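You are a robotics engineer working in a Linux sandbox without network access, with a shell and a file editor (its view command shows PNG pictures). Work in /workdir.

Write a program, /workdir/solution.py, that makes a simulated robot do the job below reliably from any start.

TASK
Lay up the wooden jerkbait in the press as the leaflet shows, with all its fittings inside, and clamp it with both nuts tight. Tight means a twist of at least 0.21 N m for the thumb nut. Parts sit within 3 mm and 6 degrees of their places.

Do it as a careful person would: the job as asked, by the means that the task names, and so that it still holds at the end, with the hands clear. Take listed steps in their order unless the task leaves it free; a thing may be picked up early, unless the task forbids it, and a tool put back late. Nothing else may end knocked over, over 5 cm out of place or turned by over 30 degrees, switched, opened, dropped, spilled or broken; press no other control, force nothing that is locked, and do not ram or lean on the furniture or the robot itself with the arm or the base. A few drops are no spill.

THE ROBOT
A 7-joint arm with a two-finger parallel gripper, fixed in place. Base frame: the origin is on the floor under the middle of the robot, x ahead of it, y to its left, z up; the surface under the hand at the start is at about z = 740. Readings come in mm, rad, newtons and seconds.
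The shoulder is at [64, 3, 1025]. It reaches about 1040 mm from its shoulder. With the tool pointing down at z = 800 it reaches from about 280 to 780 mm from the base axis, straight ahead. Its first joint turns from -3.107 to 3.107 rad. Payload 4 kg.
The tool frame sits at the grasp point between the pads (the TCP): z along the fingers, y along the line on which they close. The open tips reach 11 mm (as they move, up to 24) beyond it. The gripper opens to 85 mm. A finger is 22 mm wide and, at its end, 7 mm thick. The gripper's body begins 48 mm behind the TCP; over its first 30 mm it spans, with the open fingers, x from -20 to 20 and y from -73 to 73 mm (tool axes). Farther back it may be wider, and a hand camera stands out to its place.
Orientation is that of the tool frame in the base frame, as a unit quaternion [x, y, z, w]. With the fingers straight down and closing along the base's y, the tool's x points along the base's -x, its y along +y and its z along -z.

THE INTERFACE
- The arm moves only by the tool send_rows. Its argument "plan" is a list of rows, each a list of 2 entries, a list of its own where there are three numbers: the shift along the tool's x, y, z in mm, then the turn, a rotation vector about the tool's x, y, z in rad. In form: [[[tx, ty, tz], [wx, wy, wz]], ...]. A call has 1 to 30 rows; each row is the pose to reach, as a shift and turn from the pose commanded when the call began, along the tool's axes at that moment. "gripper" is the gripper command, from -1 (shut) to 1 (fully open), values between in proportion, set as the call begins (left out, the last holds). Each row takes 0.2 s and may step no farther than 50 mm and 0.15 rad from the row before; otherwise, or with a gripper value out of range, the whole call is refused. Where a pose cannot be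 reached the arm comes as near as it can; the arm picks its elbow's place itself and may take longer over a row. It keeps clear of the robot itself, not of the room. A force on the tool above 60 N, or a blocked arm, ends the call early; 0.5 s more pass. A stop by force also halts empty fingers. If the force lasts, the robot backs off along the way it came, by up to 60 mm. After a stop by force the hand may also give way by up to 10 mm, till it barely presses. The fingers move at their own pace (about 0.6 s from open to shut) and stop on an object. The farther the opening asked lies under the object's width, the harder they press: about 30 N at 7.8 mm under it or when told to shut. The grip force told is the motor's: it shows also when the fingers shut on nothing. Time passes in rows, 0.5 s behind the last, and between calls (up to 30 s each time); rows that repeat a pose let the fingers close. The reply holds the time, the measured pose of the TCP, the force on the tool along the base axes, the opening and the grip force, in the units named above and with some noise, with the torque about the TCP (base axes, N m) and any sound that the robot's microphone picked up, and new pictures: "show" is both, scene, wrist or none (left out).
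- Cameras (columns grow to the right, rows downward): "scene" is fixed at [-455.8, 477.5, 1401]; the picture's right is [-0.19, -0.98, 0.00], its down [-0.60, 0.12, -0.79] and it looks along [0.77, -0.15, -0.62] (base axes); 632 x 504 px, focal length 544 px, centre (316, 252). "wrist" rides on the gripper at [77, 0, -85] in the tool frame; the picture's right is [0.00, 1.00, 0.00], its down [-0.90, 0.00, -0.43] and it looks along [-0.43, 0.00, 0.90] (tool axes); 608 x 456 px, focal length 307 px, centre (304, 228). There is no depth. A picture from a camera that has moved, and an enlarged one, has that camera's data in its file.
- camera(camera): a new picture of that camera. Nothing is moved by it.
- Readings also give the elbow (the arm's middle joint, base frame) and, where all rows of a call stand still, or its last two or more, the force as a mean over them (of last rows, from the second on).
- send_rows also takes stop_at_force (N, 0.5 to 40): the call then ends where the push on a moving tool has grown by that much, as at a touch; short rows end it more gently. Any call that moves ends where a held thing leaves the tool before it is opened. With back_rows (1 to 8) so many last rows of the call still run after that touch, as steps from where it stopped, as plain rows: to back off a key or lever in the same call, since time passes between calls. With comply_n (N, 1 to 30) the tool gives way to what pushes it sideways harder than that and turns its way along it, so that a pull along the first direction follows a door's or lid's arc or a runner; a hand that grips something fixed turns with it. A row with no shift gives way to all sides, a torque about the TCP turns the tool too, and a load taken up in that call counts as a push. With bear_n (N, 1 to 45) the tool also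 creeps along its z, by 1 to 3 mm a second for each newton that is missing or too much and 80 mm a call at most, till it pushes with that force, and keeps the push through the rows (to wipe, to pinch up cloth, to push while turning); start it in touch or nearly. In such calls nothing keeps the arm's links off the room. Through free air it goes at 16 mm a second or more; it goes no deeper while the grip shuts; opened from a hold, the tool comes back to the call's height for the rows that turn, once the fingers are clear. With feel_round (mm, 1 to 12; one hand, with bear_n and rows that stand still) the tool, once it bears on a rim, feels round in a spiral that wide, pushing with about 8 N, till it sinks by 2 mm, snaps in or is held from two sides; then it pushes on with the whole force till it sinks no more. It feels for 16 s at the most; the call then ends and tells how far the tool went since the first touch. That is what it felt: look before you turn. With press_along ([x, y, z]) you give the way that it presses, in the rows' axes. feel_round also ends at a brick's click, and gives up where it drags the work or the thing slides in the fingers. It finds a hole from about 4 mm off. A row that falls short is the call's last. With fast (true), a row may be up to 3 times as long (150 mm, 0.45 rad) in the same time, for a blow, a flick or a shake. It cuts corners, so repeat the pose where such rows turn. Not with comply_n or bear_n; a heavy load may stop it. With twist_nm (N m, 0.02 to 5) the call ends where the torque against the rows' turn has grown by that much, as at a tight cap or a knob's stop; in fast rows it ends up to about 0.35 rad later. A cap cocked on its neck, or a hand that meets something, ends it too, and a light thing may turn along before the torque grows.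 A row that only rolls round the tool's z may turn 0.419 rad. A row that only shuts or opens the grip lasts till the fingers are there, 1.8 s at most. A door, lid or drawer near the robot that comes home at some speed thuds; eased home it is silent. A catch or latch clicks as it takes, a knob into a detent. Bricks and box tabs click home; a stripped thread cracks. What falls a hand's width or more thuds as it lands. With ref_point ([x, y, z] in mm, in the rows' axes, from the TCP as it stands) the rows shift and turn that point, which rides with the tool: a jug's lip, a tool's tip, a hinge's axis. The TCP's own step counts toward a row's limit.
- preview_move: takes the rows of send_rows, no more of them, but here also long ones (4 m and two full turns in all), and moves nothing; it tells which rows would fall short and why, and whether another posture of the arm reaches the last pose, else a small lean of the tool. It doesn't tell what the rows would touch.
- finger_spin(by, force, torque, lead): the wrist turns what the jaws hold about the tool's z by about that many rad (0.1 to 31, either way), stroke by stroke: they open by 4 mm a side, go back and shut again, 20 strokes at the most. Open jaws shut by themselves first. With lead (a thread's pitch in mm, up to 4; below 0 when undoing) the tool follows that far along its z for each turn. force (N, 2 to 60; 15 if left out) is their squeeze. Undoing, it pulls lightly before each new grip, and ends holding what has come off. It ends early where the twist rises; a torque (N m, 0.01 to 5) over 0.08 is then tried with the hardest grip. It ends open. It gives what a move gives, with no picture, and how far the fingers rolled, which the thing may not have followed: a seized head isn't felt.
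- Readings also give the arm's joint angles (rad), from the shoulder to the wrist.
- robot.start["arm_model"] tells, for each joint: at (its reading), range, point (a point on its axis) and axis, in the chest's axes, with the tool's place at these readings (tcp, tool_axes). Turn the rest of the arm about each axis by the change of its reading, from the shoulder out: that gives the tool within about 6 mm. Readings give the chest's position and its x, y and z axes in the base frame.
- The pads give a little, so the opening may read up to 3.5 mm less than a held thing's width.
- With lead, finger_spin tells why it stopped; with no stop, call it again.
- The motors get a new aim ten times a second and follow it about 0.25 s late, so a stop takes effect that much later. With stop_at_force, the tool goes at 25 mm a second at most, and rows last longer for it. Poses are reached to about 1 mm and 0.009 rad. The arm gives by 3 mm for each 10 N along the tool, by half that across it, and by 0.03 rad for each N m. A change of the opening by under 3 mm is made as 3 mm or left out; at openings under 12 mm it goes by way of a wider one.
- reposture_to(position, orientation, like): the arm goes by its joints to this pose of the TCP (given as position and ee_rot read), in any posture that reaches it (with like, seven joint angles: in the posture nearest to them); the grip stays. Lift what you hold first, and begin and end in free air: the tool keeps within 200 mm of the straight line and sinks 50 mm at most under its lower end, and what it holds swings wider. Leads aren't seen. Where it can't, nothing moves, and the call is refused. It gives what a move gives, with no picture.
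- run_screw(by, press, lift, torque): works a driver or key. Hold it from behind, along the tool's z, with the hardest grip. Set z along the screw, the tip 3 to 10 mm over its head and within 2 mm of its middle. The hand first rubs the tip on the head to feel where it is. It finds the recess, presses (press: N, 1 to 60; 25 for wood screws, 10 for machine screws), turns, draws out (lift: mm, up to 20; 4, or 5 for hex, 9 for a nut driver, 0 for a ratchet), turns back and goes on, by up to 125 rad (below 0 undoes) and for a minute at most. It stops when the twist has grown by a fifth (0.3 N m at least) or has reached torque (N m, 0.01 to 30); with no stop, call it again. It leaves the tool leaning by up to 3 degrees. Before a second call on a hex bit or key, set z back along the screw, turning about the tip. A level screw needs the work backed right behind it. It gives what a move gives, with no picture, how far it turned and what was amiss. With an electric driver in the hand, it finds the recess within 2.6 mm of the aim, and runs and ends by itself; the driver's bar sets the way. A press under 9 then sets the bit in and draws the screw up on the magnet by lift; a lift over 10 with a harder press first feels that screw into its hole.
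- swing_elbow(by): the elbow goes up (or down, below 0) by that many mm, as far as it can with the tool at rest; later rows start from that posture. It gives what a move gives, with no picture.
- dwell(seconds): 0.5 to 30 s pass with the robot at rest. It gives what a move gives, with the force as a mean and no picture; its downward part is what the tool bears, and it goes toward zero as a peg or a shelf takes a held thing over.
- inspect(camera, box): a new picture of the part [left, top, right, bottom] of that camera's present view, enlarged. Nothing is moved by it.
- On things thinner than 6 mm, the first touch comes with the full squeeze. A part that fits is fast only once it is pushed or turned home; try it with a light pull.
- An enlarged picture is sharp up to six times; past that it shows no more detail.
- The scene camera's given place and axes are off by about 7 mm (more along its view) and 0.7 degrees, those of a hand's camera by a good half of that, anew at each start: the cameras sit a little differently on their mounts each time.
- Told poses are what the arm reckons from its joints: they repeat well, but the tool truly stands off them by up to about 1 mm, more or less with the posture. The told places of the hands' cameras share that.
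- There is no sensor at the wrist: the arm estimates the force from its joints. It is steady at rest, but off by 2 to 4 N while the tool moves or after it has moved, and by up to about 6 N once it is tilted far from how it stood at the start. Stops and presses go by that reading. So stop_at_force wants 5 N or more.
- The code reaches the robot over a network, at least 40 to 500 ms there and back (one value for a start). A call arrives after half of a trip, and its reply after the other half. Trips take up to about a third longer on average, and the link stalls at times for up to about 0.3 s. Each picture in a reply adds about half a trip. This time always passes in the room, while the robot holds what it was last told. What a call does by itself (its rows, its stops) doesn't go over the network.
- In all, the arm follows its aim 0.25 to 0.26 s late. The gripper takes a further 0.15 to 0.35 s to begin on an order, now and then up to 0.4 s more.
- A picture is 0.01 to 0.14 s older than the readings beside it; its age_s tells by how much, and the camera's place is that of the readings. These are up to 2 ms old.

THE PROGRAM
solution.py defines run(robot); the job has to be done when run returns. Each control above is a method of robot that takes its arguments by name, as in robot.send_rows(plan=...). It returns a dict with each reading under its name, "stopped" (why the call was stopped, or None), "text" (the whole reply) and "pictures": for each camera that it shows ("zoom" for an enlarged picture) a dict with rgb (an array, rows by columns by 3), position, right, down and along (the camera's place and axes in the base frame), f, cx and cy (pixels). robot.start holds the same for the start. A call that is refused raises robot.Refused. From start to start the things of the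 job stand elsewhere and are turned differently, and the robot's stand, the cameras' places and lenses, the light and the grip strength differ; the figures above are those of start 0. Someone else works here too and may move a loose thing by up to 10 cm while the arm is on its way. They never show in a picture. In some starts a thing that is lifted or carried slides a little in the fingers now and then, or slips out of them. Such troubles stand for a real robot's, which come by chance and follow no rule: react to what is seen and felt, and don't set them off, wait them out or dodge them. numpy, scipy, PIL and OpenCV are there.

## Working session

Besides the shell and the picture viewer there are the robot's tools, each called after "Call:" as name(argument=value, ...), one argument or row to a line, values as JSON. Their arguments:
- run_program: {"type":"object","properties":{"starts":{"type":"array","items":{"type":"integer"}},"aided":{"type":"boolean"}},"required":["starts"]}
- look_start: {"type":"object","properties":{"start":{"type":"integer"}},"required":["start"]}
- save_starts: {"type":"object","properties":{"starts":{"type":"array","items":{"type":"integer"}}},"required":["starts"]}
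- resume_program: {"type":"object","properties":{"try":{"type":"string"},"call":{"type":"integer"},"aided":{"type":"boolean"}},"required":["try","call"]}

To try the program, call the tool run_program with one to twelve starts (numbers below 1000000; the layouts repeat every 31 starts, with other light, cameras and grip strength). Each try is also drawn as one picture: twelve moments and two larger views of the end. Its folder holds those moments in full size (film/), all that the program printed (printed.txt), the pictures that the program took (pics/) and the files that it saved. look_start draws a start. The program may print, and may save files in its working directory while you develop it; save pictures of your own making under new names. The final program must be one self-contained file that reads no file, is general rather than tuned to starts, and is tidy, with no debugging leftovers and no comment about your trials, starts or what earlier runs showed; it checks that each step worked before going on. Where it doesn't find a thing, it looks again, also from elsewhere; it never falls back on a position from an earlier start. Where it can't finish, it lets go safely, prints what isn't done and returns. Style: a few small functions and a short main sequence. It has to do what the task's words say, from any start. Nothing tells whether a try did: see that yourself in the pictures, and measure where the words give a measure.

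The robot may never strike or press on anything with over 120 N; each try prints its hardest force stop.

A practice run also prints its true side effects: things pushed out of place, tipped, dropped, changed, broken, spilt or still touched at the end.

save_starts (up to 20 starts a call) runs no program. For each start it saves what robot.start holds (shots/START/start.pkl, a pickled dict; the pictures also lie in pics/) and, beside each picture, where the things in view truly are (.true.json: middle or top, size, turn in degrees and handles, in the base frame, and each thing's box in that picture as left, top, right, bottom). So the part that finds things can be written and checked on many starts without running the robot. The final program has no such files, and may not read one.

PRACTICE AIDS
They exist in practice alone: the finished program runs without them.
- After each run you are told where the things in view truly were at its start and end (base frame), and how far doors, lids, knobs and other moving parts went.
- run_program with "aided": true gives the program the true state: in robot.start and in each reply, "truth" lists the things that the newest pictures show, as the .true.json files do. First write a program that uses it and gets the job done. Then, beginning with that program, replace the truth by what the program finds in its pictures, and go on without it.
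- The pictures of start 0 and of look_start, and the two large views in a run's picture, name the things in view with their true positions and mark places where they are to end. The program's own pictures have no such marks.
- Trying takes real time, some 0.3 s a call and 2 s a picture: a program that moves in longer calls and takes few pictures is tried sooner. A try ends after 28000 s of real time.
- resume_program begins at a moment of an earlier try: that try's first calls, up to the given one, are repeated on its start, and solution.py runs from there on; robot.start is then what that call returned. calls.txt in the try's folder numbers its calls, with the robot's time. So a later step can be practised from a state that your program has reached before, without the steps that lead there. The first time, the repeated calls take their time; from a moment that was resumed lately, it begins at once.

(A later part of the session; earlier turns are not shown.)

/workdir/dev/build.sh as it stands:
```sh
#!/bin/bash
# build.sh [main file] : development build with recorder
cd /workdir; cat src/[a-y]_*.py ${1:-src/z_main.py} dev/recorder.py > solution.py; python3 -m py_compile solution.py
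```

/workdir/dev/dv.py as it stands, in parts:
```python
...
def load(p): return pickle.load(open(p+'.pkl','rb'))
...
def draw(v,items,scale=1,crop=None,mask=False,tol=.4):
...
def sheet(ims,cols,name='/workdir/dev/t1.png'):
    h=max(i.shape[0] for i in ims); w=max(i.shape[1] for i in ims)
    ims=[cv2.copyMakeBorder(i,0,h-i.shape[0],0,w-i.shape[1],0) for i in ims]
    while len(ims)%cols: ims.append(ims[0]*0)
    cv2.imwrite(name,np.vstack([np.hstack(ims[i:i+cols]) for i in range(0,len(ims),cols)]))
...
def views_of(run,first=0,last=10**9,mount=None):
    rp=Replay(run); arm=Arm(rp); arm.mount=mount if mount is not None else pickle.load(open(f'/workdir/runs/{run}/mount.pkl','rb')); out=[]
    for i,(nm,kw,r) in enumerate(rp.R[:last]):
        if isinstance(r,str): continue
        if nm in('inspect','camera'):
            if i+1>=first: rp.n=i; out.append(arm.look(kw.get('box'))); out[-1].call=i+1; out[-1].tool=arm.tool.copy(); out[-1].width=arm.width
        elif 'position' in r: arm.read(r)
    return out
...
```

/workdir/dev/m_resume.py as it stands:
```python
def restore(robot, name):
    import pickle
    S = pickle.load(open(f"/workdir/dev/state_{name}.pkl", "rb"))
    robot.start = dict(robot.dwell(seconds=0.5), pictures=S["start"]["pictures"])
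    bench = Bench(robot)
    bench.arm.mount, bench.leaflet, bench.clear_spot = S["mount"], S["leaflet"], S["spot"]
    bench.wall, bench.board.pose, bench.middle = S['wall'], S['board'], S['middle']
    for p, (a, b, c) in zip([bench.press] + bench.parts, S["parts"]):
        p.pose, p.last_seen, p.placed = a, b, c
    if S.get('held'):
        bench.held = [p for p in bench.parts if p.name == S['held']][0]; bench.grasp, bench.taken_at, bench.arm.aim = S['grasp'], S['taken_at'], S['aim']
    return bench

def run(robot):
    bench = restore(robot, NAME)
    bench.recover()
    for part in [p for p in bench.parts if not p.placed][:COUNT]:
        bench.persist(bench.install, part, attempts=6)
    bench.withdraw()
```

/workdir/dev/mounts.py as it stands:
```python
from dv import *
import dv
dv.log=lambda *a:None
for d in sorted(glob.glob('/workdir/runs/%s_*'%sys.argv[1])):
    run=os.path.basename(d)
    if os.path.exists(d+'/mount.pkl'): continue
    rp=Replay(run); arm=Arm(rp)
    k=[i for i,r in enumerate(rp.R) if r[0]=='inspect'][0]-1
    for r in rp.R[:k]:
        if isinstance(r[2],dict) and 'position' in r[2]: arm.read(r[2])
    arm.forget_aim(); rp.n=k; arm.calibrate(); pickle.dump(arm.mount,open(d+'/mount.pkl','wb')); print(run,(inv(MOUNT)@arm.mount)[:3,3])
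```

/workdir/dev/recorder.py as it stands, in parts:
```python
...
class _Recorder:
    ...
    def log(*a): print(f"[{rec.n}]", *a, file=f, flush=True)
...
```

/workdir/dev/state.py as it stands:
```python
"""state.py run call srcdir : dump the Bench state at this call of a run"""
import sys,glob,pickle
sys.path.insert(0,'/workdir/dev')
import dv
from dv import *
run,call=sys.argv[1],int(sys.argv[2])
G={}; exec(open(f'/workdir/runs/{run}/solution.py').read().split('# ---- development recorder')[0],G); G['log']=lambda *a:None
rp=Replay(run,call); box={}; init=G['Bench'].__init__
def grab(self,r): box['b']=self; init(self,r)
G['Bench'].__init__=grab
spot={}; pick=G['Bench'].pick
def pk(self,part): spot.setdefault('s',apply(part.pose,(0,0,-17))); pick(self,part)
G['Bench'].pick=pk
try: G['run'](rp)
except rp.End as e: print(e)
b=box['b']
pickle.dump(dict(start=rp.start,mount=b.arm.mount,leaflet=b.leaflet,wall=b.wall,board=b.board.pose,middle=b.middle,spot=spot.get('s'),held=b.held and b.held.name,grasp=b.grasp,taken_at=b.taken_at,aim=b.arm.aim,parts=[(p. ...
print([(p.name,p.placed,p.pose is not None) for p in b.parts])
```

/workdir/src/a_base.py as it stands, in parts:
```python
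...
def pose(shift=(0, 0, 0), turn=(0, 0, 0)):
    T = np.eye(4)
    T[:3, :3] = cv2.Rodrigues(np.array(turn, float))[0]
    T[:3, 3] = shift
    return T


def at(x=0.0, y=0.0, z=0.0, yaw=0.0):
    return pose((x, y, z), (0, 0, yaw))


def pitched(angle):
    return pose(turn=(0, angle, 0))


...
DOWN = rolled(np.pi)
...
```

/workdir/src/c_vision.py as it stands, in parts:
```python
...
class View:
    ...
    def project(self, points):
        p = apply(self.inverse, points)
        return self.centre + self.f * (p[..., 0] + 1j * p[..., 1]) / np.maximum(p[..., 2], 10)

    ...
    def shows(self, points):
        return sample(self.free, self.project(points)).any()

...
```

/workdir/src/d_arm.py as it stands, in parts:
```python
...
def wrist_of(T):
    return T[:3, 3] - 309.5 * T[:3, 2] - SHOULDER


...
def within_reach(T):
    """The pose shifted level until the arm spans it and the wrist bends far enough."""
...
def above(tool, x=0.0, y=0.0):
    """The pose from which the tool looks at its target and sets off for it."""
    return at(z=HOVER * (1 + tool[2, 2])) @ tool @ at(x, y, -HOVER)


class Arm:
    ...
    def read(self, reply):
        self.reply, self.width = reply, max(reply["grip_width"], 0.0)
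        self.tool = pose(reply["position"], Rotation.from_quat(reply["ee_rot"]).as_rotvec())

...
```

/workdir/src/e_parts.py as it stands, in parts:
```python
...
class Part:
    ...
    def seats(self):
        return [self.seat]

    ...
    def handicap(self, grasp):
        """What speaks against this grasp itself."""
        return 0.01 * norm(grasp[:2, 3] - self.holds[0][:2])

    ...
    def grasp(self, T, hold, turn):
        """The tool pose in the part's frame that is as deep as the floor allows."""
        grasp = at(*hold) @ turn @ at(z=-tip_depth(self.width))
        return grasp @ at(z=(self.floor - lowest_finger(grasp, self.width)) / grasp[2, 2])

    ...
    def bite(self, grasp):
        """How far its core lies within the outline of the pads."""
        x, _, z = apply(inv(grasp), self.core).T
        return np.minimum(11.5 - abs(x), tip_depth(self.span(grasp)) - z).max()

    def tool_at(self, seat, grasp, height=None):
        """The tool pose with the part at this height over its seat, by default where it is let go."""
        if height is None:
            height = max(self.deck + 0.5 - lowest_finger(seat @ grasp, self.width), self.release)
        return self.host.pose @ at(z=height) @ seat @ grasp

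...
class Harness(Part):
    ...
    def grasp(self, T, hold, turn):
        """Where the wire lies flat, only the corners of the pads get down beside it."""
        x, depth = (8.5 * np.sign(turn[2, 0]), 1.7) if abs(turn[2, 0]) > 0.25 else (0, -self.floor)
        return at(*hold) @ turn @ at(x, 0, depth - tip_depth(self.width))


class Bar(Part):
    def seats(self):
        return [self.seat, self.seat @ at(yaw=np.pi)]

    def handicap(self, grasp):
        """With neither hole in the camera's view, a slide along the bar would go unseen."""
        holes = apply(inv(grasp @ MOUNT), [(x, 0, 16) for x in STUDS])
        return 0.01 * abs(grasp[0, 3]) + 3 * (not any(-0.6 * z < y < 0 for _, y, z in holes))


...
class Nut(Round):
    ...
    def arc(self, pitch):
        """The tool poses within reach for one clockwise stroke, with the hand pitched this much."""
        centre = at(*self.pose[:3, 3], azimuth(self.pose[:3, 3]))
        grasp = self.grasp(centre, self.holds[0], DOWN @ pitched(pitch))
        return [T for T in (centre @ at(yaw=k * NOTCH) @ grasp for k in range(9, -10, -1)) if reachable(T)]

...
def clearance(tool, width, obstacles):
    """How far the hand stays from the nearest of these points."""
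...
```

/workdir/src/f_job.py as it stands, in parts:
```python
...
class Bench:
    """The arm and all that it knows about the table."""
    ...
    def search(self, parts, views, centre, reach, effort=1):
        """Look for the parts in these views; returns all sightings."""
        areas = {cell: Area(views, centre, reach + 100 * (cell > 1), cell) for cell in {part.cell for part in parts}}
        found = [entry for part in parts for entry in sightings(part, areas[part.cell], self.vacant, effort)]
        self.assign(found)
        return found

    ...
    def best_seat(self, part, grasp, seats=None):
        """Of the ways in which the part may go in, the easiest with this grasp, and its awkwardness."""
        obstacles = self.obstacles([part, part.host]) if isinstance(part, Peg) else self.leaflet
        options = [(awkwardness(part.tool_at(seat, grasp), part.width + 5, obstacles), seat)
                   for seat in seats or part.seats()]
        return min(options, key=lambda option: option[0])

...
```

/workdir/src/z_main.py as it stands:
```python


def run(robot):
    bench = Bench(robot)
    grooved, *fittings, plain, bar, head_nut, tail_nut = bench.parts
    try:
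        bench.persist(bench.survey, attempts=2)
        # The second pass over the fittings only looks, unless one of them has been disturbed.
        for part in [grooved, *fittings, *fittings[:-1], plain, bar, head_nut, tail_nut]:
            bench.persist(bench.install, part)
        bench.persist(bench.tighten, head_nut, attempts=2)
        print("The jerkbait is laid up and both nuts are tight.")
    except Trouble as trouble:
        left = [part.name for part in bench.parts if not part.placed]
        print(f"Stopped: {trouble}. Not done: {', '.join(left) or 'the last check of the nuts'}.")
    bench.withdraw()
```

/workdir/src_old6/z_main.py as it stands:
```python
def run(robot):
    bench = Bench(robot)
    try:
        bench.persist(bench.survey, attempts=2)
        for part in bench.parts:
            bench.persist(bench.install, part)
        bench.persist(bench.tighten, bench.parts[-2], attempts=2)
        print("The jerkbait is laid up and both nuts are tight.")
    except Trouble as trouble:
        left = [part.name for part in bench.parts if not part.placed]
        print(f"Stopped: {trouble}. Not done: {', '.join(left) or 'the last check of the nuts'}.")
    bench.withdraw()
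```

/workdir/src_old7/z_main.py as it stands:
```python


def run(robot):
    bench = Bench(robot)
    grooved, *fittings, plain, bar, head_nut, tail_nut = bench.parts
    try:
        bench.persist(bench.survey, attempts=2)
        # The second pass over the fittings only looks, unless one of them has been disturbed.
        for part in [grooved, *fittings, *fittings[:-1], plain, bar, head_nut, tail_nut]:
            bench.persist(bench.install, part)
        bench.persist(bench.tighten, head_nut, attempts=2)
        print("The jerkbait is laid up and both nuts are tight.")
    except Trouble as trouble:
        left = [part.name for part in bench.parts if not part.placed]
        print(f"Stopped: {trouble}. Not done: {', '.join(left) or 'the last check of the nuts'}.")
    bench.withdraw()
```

```bash
cd /workdir/dev && python3 state.py 041_start345 400 >/dev/null; python3 - <<'E'
from dv import *
S=pickle.load(open('state_041_start345_400.pkl','rb'))
class R: start=S['start']
b=Bench(R); b.leaflet=S['leaflet']; b.wall=S['wall']; b.board.pose=S['board']
for p,(a,l,c) in zip([b.press]+b.parts,S['parts']): p.pose,p.last_seen,p.placed=a,l,c
nut=b.parts[10]
for a in (0,.12,.18,.23,.25,.3,.4,.5):
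    g=nut.grasp(nut.pose,nut.holds[0],DOWN@pitched(a))
    cost,seat=b.best_seat(nut,g); 
    T=min((nut.tool_at(s,g) for s in nut.seats()),key=lambda T:norm(wrist_of(T)))
    print(a,round(cost,2),'span',norm(wrist_of(T)).round(1),norm(wrist_of(at(z=25)@T)).round(1),'clear',clearance(T,36,b.leaflet).round(1),'bite',round(nut.bite(g),1),'handicap',round(nut.handicap(g),2), 'above', norm(within_reach(above(T)) - above(T)).round(1))
print([ (p,len(nut.arc(p))) for p in (0,.15,.3,.42) for nut.pose in [nut.host.pose@nut.seat]])
E
```

```text
0 inf span 801.3 805.5 clear 45.9 bite 8.5 handicap 0.71 above 92.4
0.12 inf span 762.4 766.8 clear 65.5 bite 7.2 handicap 0.83 above 43.9
0.18 inf span 742.8 747.2 clear 73.7 bite 6.6 handicap 0.91 above 19.3
0.23 inf span 726.4 730.8 clear 80.7 bite 6.0 handicap 0.99 above 0.0
0.25 1.44 span 719.8 724.2 clear 83.6 bite 5.8 handicap 1.03 above 0.0
0.3 1.23 span 703.4 707.8 clear 90.3 bite 5.3 handicap 3.13 above 0.0
0.4 1.59 span 670.9 675.1 clear 91.6 bite 4.2 handicap 3.41 above 0.0
0.5 2.07 span 639.0 643.0 clear 93.2 bite 3.2 handicap 3.9 above 0.0
[(0, 0), (0.15, 0), (0.3, 9), (0.42, 13)]
```

```bash
cd /workdir && awk -F'[][]' '($2>=195 && $2<=262) || ($2>=288 && $2<=420)' runs/041_start368/log.txt | grep -v "feel\|host" | cut -c1-150; grep "found large" runs/041_start368/log.txt | head -1;  awk -F'[][]' '($2>=366 && $2<=400)' runs/041_start355/log.txt | grep -v "feel\|host" | cut -c1-150; grep "found clamp" runs/041_start355/log.txt | head -1
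```

```text
[195]   in hand 1.0 0.66 moved [ 0.03  0.01 -0.38] [-0.04  2.44 -0.  ]
[198]   in hand 1.0 0.61 moved [ 0.09  0.03 -0.11] [-0.22  0.04  0.  ]
[201]   in hand 1.0 0.56 moved [ 0.15 -0.01 -0.15] [-0.07 -0.58 -0.  ]
[207]   confirm medium weight 0.83 shift [-0.36  0.04 -0.6 ] at [386.99 455.25 773.98] tilt 0.0 colour 0.0
[207] CHECK medium weight 0.29 [ 0.07 -0.28  0.04]
[207] pick large weight [  0.06 565.61 784.09  -0.06  -0.     0.  ] grasp None
[212]   confirm large weight 0.41 shift [-0.09 -0.68  0.16] at [624.38  35.05 749.19] tilt 0.321 colour 0.3
[212] TROUBLE the large weight is not where I expected it
[213] find large weight [624.48  35.72 749.03]
[243] found large weight 0.61 [535.09 198.79 747.18] 1.54
[243] pick large weight [  0.43 507.7  763.45  -1.18  -0.87  -0.36] grasp (array([-15.67,  -0.03,  19.05]), 0.6)
[248]   confirm large weight 0.68 shift [ 1.5   0.31 -1.22] at [536.6  199.11 745.96] tilt 1.565 colour 0.0
[252]   confirm large weight 0.66 shift [ 0.18 -0.24 -0.1 ] at [536.78 198.87 745.86] tilt 1.555 colour 0.0
[256]   width 13.7 37.6
[258] place large weight [  1.   522.39 801.55   1.94  -0.56  -0.22]
[288]   width 9.2 36.7
[290] place small weight [  0.99 506.02 806.65   0.12  -0.    -0.  ]
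[291] TROUBLE stopped in row 10: the held thing left the tool; the commanded pose is now the measured one
[292] find small weight [397.8 376.5 881.6]
[322] found small weight 0.58 [306.04 428.44 764.6 ] 0.2
[322] pick small weight [  1.05 494.06 799.14  -0.    -0.     0.  ] grasp None
[327]   confirm small weight 0.58 shift [ 0.3   1.34 -1.51] at [306.34 429.78 763.09] tilt 0.201 colour 0.28
[327] TROUBLE the small weight is not where I expected it
[328] find small weight [397.8 376.5 881.6]
[358] found small weight 0.62 [224.23 346.81 749.  ] 0.14
[358] pick small weight [  1.15 380.75 782.36  -1.15  -0.27  -0.12] grasp None
[363]   confirm small weight 0.23 shift [ 1.04 -2.37 -2.94] at [225.27 344.44 746.06] tilt 0.0 colour 0.0
[363] TROUBLE the small weight is not where I expected it
[364] find small weight [397.8 376.5 881.6]
[394] found small weight 0.61 [357.99 292.38 746.43] 1.54
[394] pick small weight [  0.74 430.12 764.22   2.31   0.7    0.64] grasp (array([-17.27,  -0.04,  19.62]), 0.6)
[399]   confirm small weight 0.7 shift [ 1.37  1.07 -1.99] at [359.36 293.45 744.44] tilt 1.568 colour 0.0
[403]   confirm small weight 0.75 shift [-0.12  0.   -0.04] at [359.24 293.45 744.41] tilt 1.569 colour 0.0
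[406]   width 9.2 36.4
[408] place small weight [  1.03 509.17 801.05   1.39  -0.69   0.13]
[413]   in hand 1.0 0.59 moved [ 0.21 -0.04 -0.09] [  0.53 -17.6   -0.39]
[416]   in hand 1.0 0.63 moved [ 0.18  0.02 -0.33] [  0.61 -16.38  -0.45]
[419]   in hand 0.45 0.52 moved [-6.08  0.05  6.87] [  0.19 -25.99  -0.11]
[419]   in hand 0.0 0.55 moved [-0.69 -0.04  0.79] [ 0.37 -6.02 -0.27]
[70] found large weight 0.47 [624.48  35.72 749.03] 0.22
[370]   confirm plain half 0.64 shift [-0.43 -0.5  -0.17] at [400.57 388.26 772.72] tilt 0.0 colour 0.0
[370] CHECK plain half 1.07 [ 0.64 -0.18 -0.17]
[370] pick clamp bar [  0.13 630.06 778.26   2.12   0.04   0.02] grasp (array([-55.  ,  -0.  ,  26.46]), 0.0)
[375]   confirm clamp bar 0.39 shift [ 2.83 -2.02  0.69] at [721.41  38.32 749.83] tilt 0.072 colour 0.0
[375] TROUBLE the clamp bar is not where I expected it
[376] find clamp bar [718.58  40.34 749.14]
[391] found clamp bar 0.7 [714.43  46.   748.46] 0.06
[391] pick clamp bar [  0.14 627.23 778.29   2.11   0.05   0.04] grasp (array([55.  ,  0.  , 26.46]), 0.0)
[396]   confirm clamp bar 0.78 shift [ 0.99 -0.06  2.76] at [715.42  45.94 751.22] tilt 0.071 colour 0.0
[400]   confirm clamp bar 0.78 shift [ 0.06 -0.01 -0.04] at [715.48  45.93 751.18] tilt 0.071 colour 0.0
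[51] found clamp bar 0.51 [718.58  40.34 749.14] 0.05
```

```bash
cd /workdir && dev/build.sh dev/m_drop.py
```

```text
(no output)
```

Call:
run_program(
  starts=[1,12,13,16,27,30],
  aided=true,
)

```text
start 1: the program ran to its end; ended at 1520 s after 1399 calls; force stops 0; side effects: jerk nut1 on the floor; picture: runs/042_start1/film.png
truly, at the start (base frame, mm): glue press middle [389.0, 461.0, 777.0], turned -139.0 degrees; grooved lure half middle [126.0, 590.0, 757.0], turned -54.0 degrees; wire harness middle [250.0, 678.0, 762.0], turned -54.0 degrees; large lead weight middle [607.0, 104.0, 761.0], turned -44.0 degrees; medium lead weight middle [628.0, 223.0, 759.0], turned -62.0 degrees; small lead weight middle [545.0, 261.0, 759.0], turned 50.0 degrees; red rattle middle [679.0, 297.0, 759.0], turned 85.0 degrees; beech dowel middle [521.0, 187.0, 761.0], turned -44.0 degrees; plain lure half middle [191.0, 636.0, 757.0], turned -54.0 degrees; clamp bar middle [693.0, 92.0, 763.0], turned -122.0 degrees; thumb nut middle [600.0, 295.0, 757.0], turned 19.0 degrees; thumb nut middle [683.0, 218.0, 757.0], turned -44.0 degrees; weights board middle [641.0, 189.0, 747.0], turned -44.0 degrees
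truly, at the end (base frame, mm): glue press middle [389.0, 461.0, 777.0], turned -139.0 degrees; grooved lure half middle [389.0, 460.0, 763.0], turned -139.0 degrees; wire harness middle [378.0, 473.0, 770.0], turned -139.0 degrees; plain lure half middle [388.0, 460.0, 780.0], turned -139.0 degrees; clamp bar middle [390.0, 461.0, 797.0], turned -139.0 degrees; thumb nut middle [491.0, 550.0, 821.0], turned -12.0 degrees; weights board middle [641.0, 189.0, 747.0], turned -44.0 degrees
Setback: test drop.
Setback: I can't get the fingers round the grooved half.
Setback: test drop.
Setback: test drop.
Setback: test drop.
Setback: test drop.
Setback: test drop.
Setback: test drop.
Setback: I can't get at the head dowel.
Setback: I can't get the fingers round the head dowel.
Setback: the head dowel is not where I expected it.
Setback: I can't get at the head dowel.
Setback: test drop.
Setback: test drop.
Setback: stopped in row 4: the held thing left the tool.
Setback: stopped in row 4: the held thing left the tool.
Setback: test drop.
Setback: stopped in row 4: the held thing left the tool.
Setback: test drop.
Setback: stopped in row 4: the held thing left the tool.
Setback: stopped in row 10: the held thing left the tool.
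Setback: the tail nut is not where I expected it.
Setback: the tail nut is not where I expected it.
Setback: the tail nut is not where I expected it.
++++++[head dowel]++++[tail nut]
calls 1399 cpu 184

start 12: the program ran to its end; ended at 997 s after 985 calls; force stops 0; side effects: none; picture: runs/042_start12/film.png
truly, at the start (base frame, mm): glue press middle [404.0, 362.0, 777.0], turned 82.0 degrees; grooved lure half middle [145.0, 490.0, 757.0], turned -45.0 degrees; wire harness middle [254.0, 598.0, 762.0], turned -45.0 degrees; large lead weight middle [552.0, 182.0, 759.0], turned -158.0 degrees; medium lead weight middle [642.0, 173.0, 759.0], turned 105.0 degrees; small lead weight middle [654.0, 128.0, 759.0], turned 156.0 degrees; red rattle middle [728.0, 188.0, 759.0], turned -152.0 degrees; beech dowel middle [688.0, 106.0, 759.0], turned -106.0 degrees; beech dowel middle [533.0, 162.0, 759.0], turned 160.0 degrees; plain lure half middle [202.0, 547.0, 757.0], turned -45.0 degrees; clamp bar middle [716.0, 47.0, 763.0], turned 41.0 degrees; thumb nut middle [671.0, 209.0, 757.0], turned -81.0 degrees; thumb nut middle [738.0, 134.0, 757.0], turned -137.0 degrees; weights board middle [656.0, 115.0, 747.0], turned -49.0 degrees
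truly, at the end (base frame, mm): glue press middle [404.0, 362.0, 777.0], turned 82.0 degrees; grooved lure half middle [403.0, 363.0, 763.0], turned 82.0 degrees; wire harness middle [420.0, 360.0, 770.0], turned 81.0 degrees; plain lure half middle [404.0, 363.0, 780.0], turned 82.0 degrees; clamp bar middle [404.0, 363.0, 797.0], turned -98.0 degrees; thumb nut middle [385.0, 228.0, 813.0], turned 129.0 degrees; thumb nut middle [422.0, 496.0, 821.0], turned -68.0 degrees; jerkbait board middle [204.0, 551.0, 750.0], turned -46.0 degrees
Setback: test drop.
Setback: test drop.
Setback: test drop.
Setback: test drop.
Setback: test drop.
Setback: the rattle is not where I expected it.
Setback: test drop.
Setback: test drop.
Setback: I get no hold of the head dowel.
Setback: test drop.
Setback: test drop.
Setback: test drop.
Setback: test drop.
Setback: the tail nut is not where I expected it.
Setback: test drop.
++++++++++++
calls 985 cpu 134

start 13: the program ran to its end; ended at 1002 s after 839 calls; force stops 0; side effects: none; picture: runs/042_start13/film.png
truly, at the start (base frame, mm): glue press middle [423.0, 289.0, 777.0], turned -136.0 degrees; grooved lure half middle [182.0, 427.0, 757.0], turned -21.0 degrees; wire harness middle [238.0, 569.0, 762.0], turned -21.0 degrees; large lead weight middle [593.0, 219.0, 759.0], turned 166.0 degrees; medium lead weight middle [597.0, 135.0, 759.0], turned 99.0 degrees; small lead weight middle [701.0, 155.0, 759.0], turned 72.0 degrees; red rattle middle [558.0, 175.0, 759.0], turned 77.0 degrees; beech dowel middle [513.0, 137.0, 759.0], turned 21.0 degrees; beech dowel middle [670.0, 63.0, 759.0], turned 114.0 degrees; plain lure half middle [211.0, 502.0, 757.0], turned -21.0 degrees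; clamp bar middle [694.0, 30.0, 763.0], turned 47.0 degrees; thumb nut middle [641.0, 94.0, 757.0], turned -61.0 degrees; thumb nut middle [708.0, 109.0, 757.0], turned -33.0 degrees; weights board middle [628.0, 91.0, 747.0], turned -43.0 degrees
truly, at the end (base frame, mm): glue press middle [423.0, 289.0, 777.0], turned -136.0 degrees; grooved lure half middle [424.0, 289.0, 763.0], turned -136.0 degrees; wire harness middle [412.0, 301.0, 770.0], turned -136.0 degrees; plain lure half middle [423.0, 290.0, 780.0], turned -136.0 degrees; clamp bar middle [423.0, 290.0, 797.0], turned -136.0 degrees; thumb nut middle [520.0, 383.0, 821.0], turned -94.0 degrees; thumb nut middle [326.0, 195.0, 821.0], turned -66.0 degrees; jerkbait board middle [213.0, 506.0, 750.0], turned -21.0 degrees; jerkbait leaflet middle [621.0, 574.0, 873.0], turned -52.0 degrees
Setback: test drop.
Setback: test drop.
Setback: test drop.
Setback: test drop.
Setback: test drop.
Setback: test drop.
Setback: test drop.
Setback: test drop.
Setback: test drop.
Setback: test drop.
Setback: test drop.
++++++++++++
calls 839 cpu 123

start 16: the program ran to its end; ended at 886 s after 881 calls; force stops 0; side effects: none; picture: runs/042_start16/film.png
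truly, at the start (base frame, mm): glue press middle [357.0, 441.0, 777.0], turned -2.0 degrees; grooved lure half middle [34.0, 672.0, 757.0], turned -42.0 degrees; wire harness middle [202.0, 777.0, 762.0], turned -32.0 degrees; large lead weight middle [662.0, 207.0, 759.0], turned 42.0 degrees; medium lead weight middle [567.0, 318.0, 759.0], turned -168.0 degrees; small lead weight middle [554.0, 169.0, 761.0], turned -41.0 degrees; red rattle middle [611.0, 236.0, 759.0], turned -105.0 degrees; beech dowel middle [630.0, 328.0, 759.0], turned 100.0 degrees; beech dowel middle [672.0, 176.0, 759.0], turned 115.0 degrees; plain lure half middle [92.0, 755.0, 757.0], turned -37.0 degrees; clamp bar middle [696.0, 157.0, 763.0], turned 49.0 degrees; thumb nut middle [610.0, 300.0, 757.0], turned -41.0 degrees; thumb nut middle [726.0, 277.0, 757.0], turned -177.0 degrees; weights board middle [629.0, 216.0, 747.0], turned -41.0 degrees
truly, at the end (base frame, mm): glue press middle [357.0, 441.0, 777.0], turned -2.0 degrees; grooved lure half middle [357.0, 441.0, 763.0], turned -2.0 degrees; wire harness middle [357.0, 424.0, 770.0], turned -2.0 degrees; large lead weight middle [345.0, 428.0, 774.0], turned 49.0 degrees; medium lead weight middle [311.0, 429.0, 774.0], turned -101.0 degrees; small lead weight middle [370.0, 428.0, 774.0], turned -57.0 degrees; red rattle middle [350.0, 454.0, 774.0], turned -47.0 degrees; beech dowel middle [306.0, 454.0, 774.0], turned 101.0 degrees; beech dowel middle [398.0, 450.0, 774.0], turned -46.0 degrees; plain lure half middle [400.0, 535.0, 748.0], turned -6.0 degrees; clamp bar middle [696.0, 157.0, 763.0], turned 49.0 degrees; thumb nut middle [610.0, 300.0, 757.0], turned -41.0 degrees; thumb nut middle [726.0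, 277.0, 757.0], turned -177.0 degrees; weights board middle [629.0, 216.0, 747.0], turned -41.0 degrees
Setback: test drop.
Setback: test drop.
Setback: test drop.
Setback: test drop.
Setback: test drop.
Setback: test drop.
Setback: test drop.
Setback: I can't get the fingers round the tail dowel.
Setback: the tail dowel is not where I expected it.
Setback: I get no hold of the tail dowel.
Setback: test drop.
Setback: the plain half is not where I expected it.
Setback: the plain half is not where I expected it.
Setback: the plain half is not where I expected it.
Setback: the plain half is not where I expected it.
++++++++[plain half]
calls 881 cpu 142

start 27: the program ran to its end; ended at 1068 s after 949 calls; force stops 0; side effects: none; picture: runs/042_start27/film.png
truly, at the start (base frame, mm): glue press middle [356.0, 419.0, 777.0], turned -147.0 degrees; grooved lure half middle [115.0, 549.0, 757.0], turned -44.0 degrees; wire harness middle [220.0, 660.0, 762.0], turned -44.0 degrees; large lead weight middle [537.0, 198.0, 747.0], turned -133.0 degrees; medium lead weight middle [665.0, 126.0, 759.0], turned -92.0 degrees; small lead weight middle [642.0, 162.0, 759.0], turned 107.0 degrees; red rattle middle [727.0, 177.0, 759.0], turned -154.0 degrees; beech dowel middle [593.0, 229.0, 759.0], turned 10.0 degrees; beech dowel middle [701.0, 159.0, 759.0], turned -10.0 degrees; plain lure half middle [170.0, 607.0, 757.0], turned -44.0 degrees; clamp bar middle [722.0, 68.0, 763.0], turned 51.0 degrees; thumb nut middle [629.0, 207.0, 757.0], turned -39.0 degrees; thumb nut middle [659.0, 245.0, 757.0], turned 172.0 degrees; jerkbait board middle [174.0, 611.0, 750.0], turned -44.0 degrees
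truly, at the end (base frame, mm): glue press middle [356.0, 419.0, 777.0], turned -147.0 degrees; grooved lure half middle [357.0, 420.0, 763.0], turned -147.0 degrees; wire harness middle [344.0, 438.0, 774.0], turned -147.0 degrees; large lead weight middle [360.0, 438.0, 774.0], turned -46.0 degrees; medium lead weight middle [389.0, 456.0, 774.0], turned -66.0 degrees; small lead weight middle [340.0, 423.0, 774.0], turned 77.0 degrees; red rattle middle [371.0, 414.0, 774.0], turned 170.0 degrees; beech dowel middle [330.0, 389.0, 774.0], turned 155.0 degrees; beech dowel middle [407.0, 439.0, 774.0], turned 77.0 degrees; plain lure half middle [317.0, 456.0, 763.0], turned -147.0 degrees; clamp bar middle [722.0, 68.0, 763.0], turned 51.0 degrees; thumb nut middle [630.0, 206.0, 757.0], turned -36.0 degrees; thumb nut middle [659.0, 245.0, 757.0], turned 172.0 degrees; jerkbait board middle [174.0, 611.0, 750.0], turned -44.0 degrees
Setback: test drop.
Setback: test drop.
Setback: test drop.
Setback: test drop.
Setback: test drop.
Setback: I get no hold of the small weight.
Setback: test drop.
Setback: test drop.
Setback: test drop.
Setback: test drop.
Setback: I can't get at the plain half.
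Setback: the plain half is not where I expected it.
Setback: the plain half is not where I expected it.
Setback: the plain half is not where I expected it.
++++++++[plain half]
calls 949 cpu 150

start 30: the program ran to its end; ended at 1188 s after 1442 calls; force stops 0; side effects: none; picture: runs/042_start30/film.png
truly, at the start (base frame, mm): glue press middle [341.0, 412.0, 777.0], turned 166.0 degrees; grooved lure half middle [-5.0, 613.0, 757.0], turned -60.0 degrees; wire harness middle [128.0, 689.0, 762.0], turned -60.0 degrees; large lead weight middle [555.0, 255.0, 759.0], turned 167.0 degrees; medium lead weight middle [595.0, 260.0, 759.0], turned -14.0 degrees; small lead weight middle [497.0, 219.0, 759.0], turned -151.0 degrees; red rattle middle [607.0, 156.0, 759.0], turned -63.0 degrees; beech dowel middle [555.0, 304.0, 759.0], turned -45.0 degrees; plain lure half middle [65.0, 653.0, 757.0], turned -60.0 degrees; clamp bar middle [600.0, 99.0, 763.0], turned 41.0 degrees; thumb nut middle [472.0, 257.0, 757.0], turned 156.0 degrees; thumb nut middle [586.0, 192.0, 757.0], turned -49.0 degrees; jerkbait board middle [69.0, 655.0, 750.0], turned -60.0 degrees; jerkbait leaflet middle [487.0, 646.0, 873.0], turned -46.0 degrees
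truly, at the end (base frame, mm): glue press middle [341.0, 412.0, 777.0], turned 166.0 degrees; grooved lure half middle [341.0, 412.0, 763.0], turned 166.0 degrees; wire harness middle [347.0, 483.0, 741.0], turned 166.0 degrees; plain lure half middle [341.0, 412.0, 780.0], turned 167.0 degrees; clamp bar middle [342.0, 412.0, 797.0], turned -14.0 degrees; thumb nut middle [472.0, 380.0, 821.0], turned 134.0 degrees; thumb nut middle [220.0, 446.0, 816.0], turned -24.0 degrees; jerkbait board middle [69.0, 655.0, 750.0], turned -60.0 degrees
Setback: test drop.
Setback: test drop.
Setback: I can't get at the wire harness.
Setback: I can't get at the wire harness.
Setback: I can't get at the wire harness.
Setback: I can't get at the wire harness.
Setback: test drop.
Setback: the large weight is not where I expected it.
Setback: test drop.
Setback: test drop.
Setback: test drop.
Setback: test drop.
Setback: test drop.
Setback: test drop.
Setback: test drop.
Setback: test drop.
Setback: test drop.
Setback: the tail nut is not where I expected it.
Setback: the tail nut is not where I expected it.
Setback: I can't get at the tail nut.
Setback: the tail nut is not where I expected it.
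+[wire harness]+++++++++[tail nut]
calls 1442 cpu 226
```

```bash
cd /workdir; (cd dev; python3 mounts.py 042 >/dev/null 2>&1); f(){ grep -v "feel\|host\|in hand\|width" runs/042_start$1/log.txt | awk -F'[][]' -v a=$2 -v b=$3 '$2>=a && $2<=b' | cut -c1-135; }; for s in 1 16 27 30; do grep -H "DROP\|FAILED" runs/042_start$s/log.txt | grep -B1 FAILED | cut -c1-100; done; echo; grep -A14 "DROP plain" runs/042_start16/log.txt | cut -c1-140;  grep -A22 "DROP plain" runs/042_start27/log.txt | cut -c1-140
```

```text
runs/042_start1/log.txt:[545] DROP head dowel [502.2 481.9 881.5]
runs/042_start1/log.txt:[629] FAILED head dowel
--
runs/042_start1/log.txt:[925] DROP head nut [569.4 422.4 901.6]
runs/042_start1/log.txt:[1398] FAILED tail nut
runs/042_start16/log.txt:[633] DROP plain half [406.  459.2 879.9]
runs/042_start16/log.txt:[880] FAILED plain half
runs/042_start27/log.txt:[705] DROP plain half [340.6 434.6 882.1]
runs/042_start27/log.txt:[948] FAILED plain half
runs/042_start30/log.txt:[151] DROP wire harness [332.  435.7 869.8]
runs/042_start30/log.txt:[259] FAILED wire harness
--
runs/042_start30/log.txt:[979] DROP tail nut [209.6 444.7 849. ]
runs/042_start30/log.txt:[1441] FAILED tail nut

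[633] DROP plain half [406.  459.2 879.9]
[636] TROUBLE test drop
[637] find plain half [405.8 459.3 879.7]
[692] found plain half 0.4 [399.4  534.45 746.58] 0.0
[692] pick plain half [  1.01 630.93 769.16  -1.12   0.     0.  ] grasp (array([-5.  ,  0.  , 22.56]), 0.0)
[697]   confirm plain half 0.28 shift [2.02 0.99 1.17] at [401.42 535.44 747.75] tilt 0.001 colour 0.0
[697] TROUBLE the plain half is not where I expected it
[698] find plain half [405.8 459.3 879.7]
[753] found plain half 0.41 [357.14 439.91 762.74] 0.02
[757]   host grooved half 0.67 0.64 shift [-0.06 -0.09  0.19] at [357.43 440.1  772.6 ] tilt 0.0
[757]   confirm plain half 0.31 shift [  0.07   0.16 -10.5 ] at [357.5  440.27 762.11] tilt 0.0 colour 0.0
[757] TROUBLE the plain half is not where I expected it
[758] find plain half [405.8 459.3 879.7]
[813] found plain half 0.34 [443.53 412.76 760.67] 0.1
[813] pick plain half [  0.83 559.44 803.86   0.21  -0.    -0.  ] grasp None
[705] DROP plain half [340.6 434.6 882.1]
[708] TROUBLE test drop
[709] find plain half [341.3 434.  882.1]
[764] found plain half 0.35 [340.31 409.6  752.09] 0.23
[764] TROUBLE I can't get at the plain half
[765] find plain half [341.3 434.  882.1]
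[820] found plain half 0.34 [269.9  340.95 770.68] 0.05
[820] pick plain half [  1.02 406.28 792.99  -0.31  -0.01   0.05] grasp (array([-5.  , -0.  , 22.56]), 0.0)
[825]   confirm plain half 0.18 shift [ 0.41  0.03 -0.81] at [270.31 340.98 769.87] tilt 0.0 colour 0.0
[825] TROUBLE the plain half is not where I expected it
[826] find plain half [341.3 434.  882.1]
[881] found plain half 0.33 [760.08 116.96 746.63] 0.1
[881] pick plain half [  0.17 715.46 795.85  -0.17  -0.     0.  ] grasp None
[886]   confirm plain half 0.24 shift [-0.59 -2.4   7.76] at [759.49 114.56 754.39] tilt 0.0 colour 0.0
[886] TROUBLE the plain half is not where I expected it
[887] find plain half [341.3 434.  882.1]
[942] found plain half 0.35 [323.77 457.97 744.  ] 0.16
[942] pick plain half [  1.04 536.02 789.43   1.05  -0.    -0.  ] grasp None
[947]   confirm plain half 0.27 shift [-1.21  0.77  3.71] at [322.55 458.75 747.71] tilt 0.171 colour 0.0
[947] TROUBLE the plain half is not where I expected it
[948] FAILED plain half
```

```bash
cd /workdir/dev && python3 - <<'E'
from dv import *
ims=[]
def best(run,first,last,p,w=260):
    vs=views_of(run,first,last)
    p=np.array(p,float)
    vs=[v for v in vs if 40<v.project(p).real<v.rgb.shape[1]-40 and 40<v.project(p).imag<v.rgb.shape[0]-40 and v.shows(p[None])]
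    v=min(vs,key=lambda v:abs(v.project(p)-v.centre)); return draw(v,[],crop=(p,w))
def lastt(run,first,last,name):
    f=open(f'/workdir/runs/{run}/rec.pkl','rb'); pickle.load(f); i=0; out=None
    while i<last:
        n,k,r=pickle.load(f); i+=1
        if i>=first and isinstance(r,dict):
            for t in r.get('truth') or []:
                if name in t['name']: out=(out or {}); out[tuple(np.round(t['centre'],-1))]=(t['centre'],t['yaw'],t['tilt'])
    print(run,name,list(out.values()) if out else None); return out
lastt('042_start16',640,700,'plain'); lastt('042_start27',710,770,'plain'); lastt('042_start30',155,259,'harness'); lastt('042_start30',985,1100,'nut'); lastt('042_start1',548,629,'dowel')
ims.append(best('042_start16',640,700,(400,535,748)))
ims.append(best('042_start27',710,770,(317,456,763)))
ims.append(best('042_start30',155,259,(347,483,741)))
ims.append(best('042_start30',985,1100,(220,446,816),90))
sheet(ims,4)
E
cd ..; awk -F'[][]' '$2>=545 && $2<=629' runs/042_start1/log.txt | cut -c1-135;  awk -F'[][]' '$2>=151 && $2<=259' runs/042_start30/log.txt | cut -c1-135 | head -8
```

```text
042_start16 plain [([400.0, 535.0, 748.0], -6.0, 180)]
042_start27 plain [([317.0, 456.0, 763.0], -147.0, 38)]
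042_start30 harness [([347.0, 483.0, 741.0], 166.0, 0)]
042_start30 nut [([472.0, 380.0, 821.0], 134.0, 0), ([220.0, 446.0, 816.0], -24.0, 47)]
042_start1 dowel [([498.0, 482.0, 744.0], 94.0, 90), ([521.0, 187.0, 761.0], -44.0, 0)]
[545] DROP head dowel [502.2 481.9 881.5]
[548] TROUBLE test drop
[549] find head dowel [502.3 481.9 881.4]
[579] found head dowel 0.64 [497.5  480.25 744.32] 1.55
[579] TROUBLE I can't get at the head dowel
[580] find head dowel [502.3 481.9 881.4]
[610] found head dowel 0.56 [469.21 529.76 765.37] 0.21
[610] pick head dowel [  0.91 669.4  799.78   0.13  -0.    -0.  ] grasp None
[615]   confirm head dowel 0.51 shift [ 0.47  0.23 -1.63] at [469.68 529.99 763.74] tilt 0.0 colour 0.0
[619]   feel None short 1.31 [-0.3, 0.5, 3.2]
[620]   drawn [  9.57 -23.1 ] [-2.2, 4.4, 7.8]
[620] TROUBLE I can't get the fingers round the head dowel
[622] pick head dowel [  0.88 657.81 787.76  -0.87  -0.     0.  ] grasp (array([ 0.  ,  0.  , 24.02]), 0.0)
[627]   confirm head dowel 0.12 shift [-3.16  0.83  3.38] at [476.08 507.72 767.12] tilt 0.0 colour 0.0
[627] found head dowel 0.64 [497.89 481.31 744.36] 1.56
[627] TROUBLE the head dowel is not where I expected it
[628] TROUBLE I can't get at the head dowel
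[629] FAILED head dowel
[629] pick tail dowel [  0.39 495.88 787.52  -0.12  -0.02  -0.01] grasp (array([-0.  ,  0.  , 24.02]), 0.0)
[151] DROP wire harness [332.  435.7 869.8]
[154] TROUBLE test drop
[155] find wire harness [332.2 435.5 869.6]
[170] found wire harness 0.71 [342.51 466.57 740.85] 0.03
[170] TROUBLE I can't get at the wire harness
[171] find wire harness [332.2 435.5 869.6]
[186] found wire harness 0.62 [342.42 466.65 740.39] 0.02
[186] TROUBLE I can't get at the wire harness
```

View /workdir/dev/t1.png

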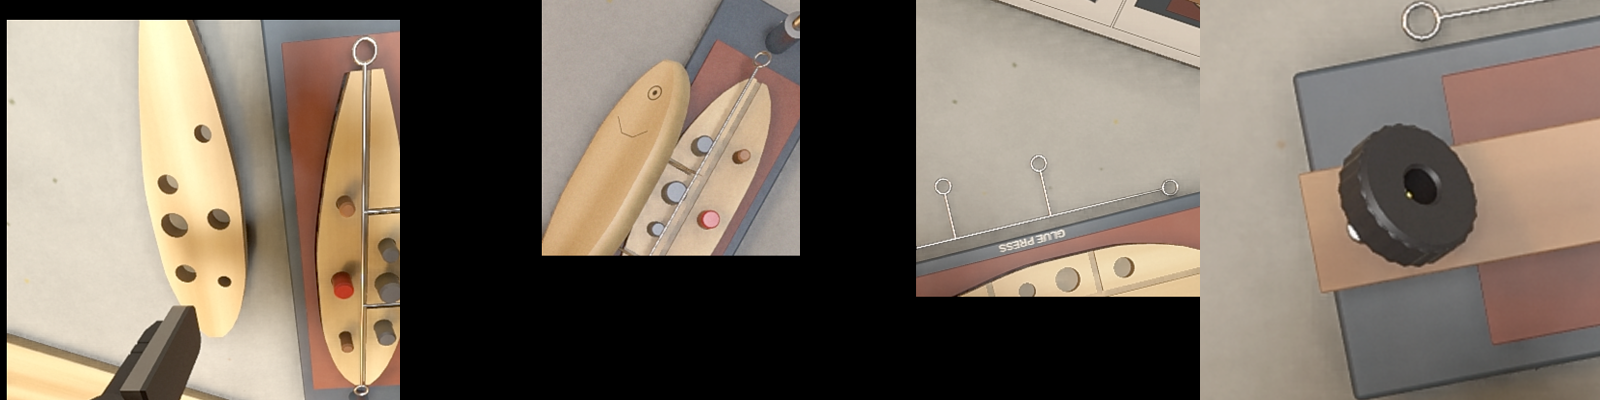

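```bash
cd /workdir && python3 - <<'E'
import glob,re,numpy as np
rows=[]
for d in sorted(glob.glob('runs/02[6-9]_*')+glob.glob('runs/030_*')+glob.glob('runs/039_*')+glob.glob('runs/041_*')):
    try: L=open(d+'/log.txt').read().splitlines()
    except: continue
    press=None
    for i,l in enumerate(L):
        m=re.search(r'found press \S+ \[\s*(\S+)\s+(\S+)',l)
        if m: press=np.array([float(m[1]),float(m[2])])
        if 'TROUBLE' in l and ('left the' in l):
            for k in L[i+1:i+2]:
                m=re.search(r'find ([a-z ]+) \[\s*(\S+)\s+(\S+)\s+([0-9.]+)',k)
                if m: rows.append((m[1],round(np.hypot(*(np.array([float(m[2]),float(m[3])])-press))),round(float(m[4]))))
import collections
by=collections.defaultdict(list)
for n,dist,z in rows: by[n].append((dist,z))
print(len(glob.glob('runs/02[6-9]_*')+glob.glob('runs/030_*')+glob.glob('runs/039_*')+glob.glob('runs/041_*')),'tries')
for n in by: print(n,by[n])
E
```

```text
65 tries
grooved half [(98, 880), (12, 797), (360, 851)]
wire harness [(196, 880), (252, 858), (230, 880), (1, 821)]
rattle [(283, 881), (217, 881)]
plain half [(342, 847), (311, 881)]
head dowel [(212, 881)]
medium weight [(107, 882), (250, 860), (99, 881), (100, 881)]
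large weight [(53, 881)]
small weight [(84, 882), (192, 881), (190, 880), (59, 882)]
tail dowel [(226, 859)]
tail nut [(346, 851)]
```

```bash
cd /workdir/dev && cat > st2.py <<'E'
"""st2.py run call : like state.py, for forced-drop runs"""
E
sed -n 1,40p m_resume.py >/dev/null; for a in "042_start1 548" "042_start27 708" "042_start30 154" "042_start30 982"; do python3 state.py $a | tail -1 | grep -o "('[a-z ]*', [a-zA-Z._]*False[_]*" | head -2 | tr '\n' ' '; echo; done; rm st2.py; awk -F'[][]' '$2>=979 && $2<=1200' ../runs/042_start30/log.txt | cut -c1-135 | head -20
python3 - <<'E'
from dv import *
S=pickle.load(open('state_042_start1_548.pkl','rb'))
class R: start=S['start']
b=Bench(R); b.leaflet=S['leaflet']; b.wall=S['wall']; b.board.pose=S['board']
for p,(a,l,c) in zip([b.press]+b.parts,S['parts']): p.pose,p.last_seen,p.placed=a,l,c
d=b.parts[6]
vs=views_of('042_start1',549,579)
log=lambda *a:None
import dv; dv.log=log
d.pose=None; b.search([d],vs,np.array([502,482,740.]),200,3)
T=inv(b.press.pose)@d.pose; print(T[:3,3],T[:3,2])
p=d.pose[:3,3]
v=[v for v in vs if v.shows(p[None])]
sheet([draw(x,[(d.edges,d.pose)],crop=(p,130)) for x in v[:3]],3)
E
```

```text
('head dowel', np.False_ ('tail dowel', False 
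('plain half', np.False_ ('clamp bar', False 
('wire harness', np.False_ ('medium weight', False 
('wire harness', np.False_ ('tail nut', np.False_ 
[979]   in hand 1.0 0.59 moved [-0.03  0.02  0.04] [ 0.21 -2.29 -0.01]
[979]   host press 0.6 0.19 shift [0.03 0.03 0.02] at [340.78 412.64 772.63] tilt 0.0
[979] DROP tail nut [209.6 444.7 849. ]
[982] TROUBLE test drop
[983] find tail nut [211.2 447.1 855.5]
[1093] found tail nut 0.38 [219.76 444.75 802.42] 0.29
[1097]   host press 0.47 0.52 shift [ 0.07 -0.38 -0.72] at [340.85 412.27 771.92] tilt 0.0
[1097]   confirm tail nut 0.37 shift [-1.34  1.44  3.23] at [218.42 446.18 805.64] tilt 0.323 colour 0.0
[1097] TROUBLE the tail nut is not where I expected it
[1098] find tail nut [211.2 447.1 855.5]
[-96.33  55.18 -28.04] [-0.8   0.59  0.02]
```

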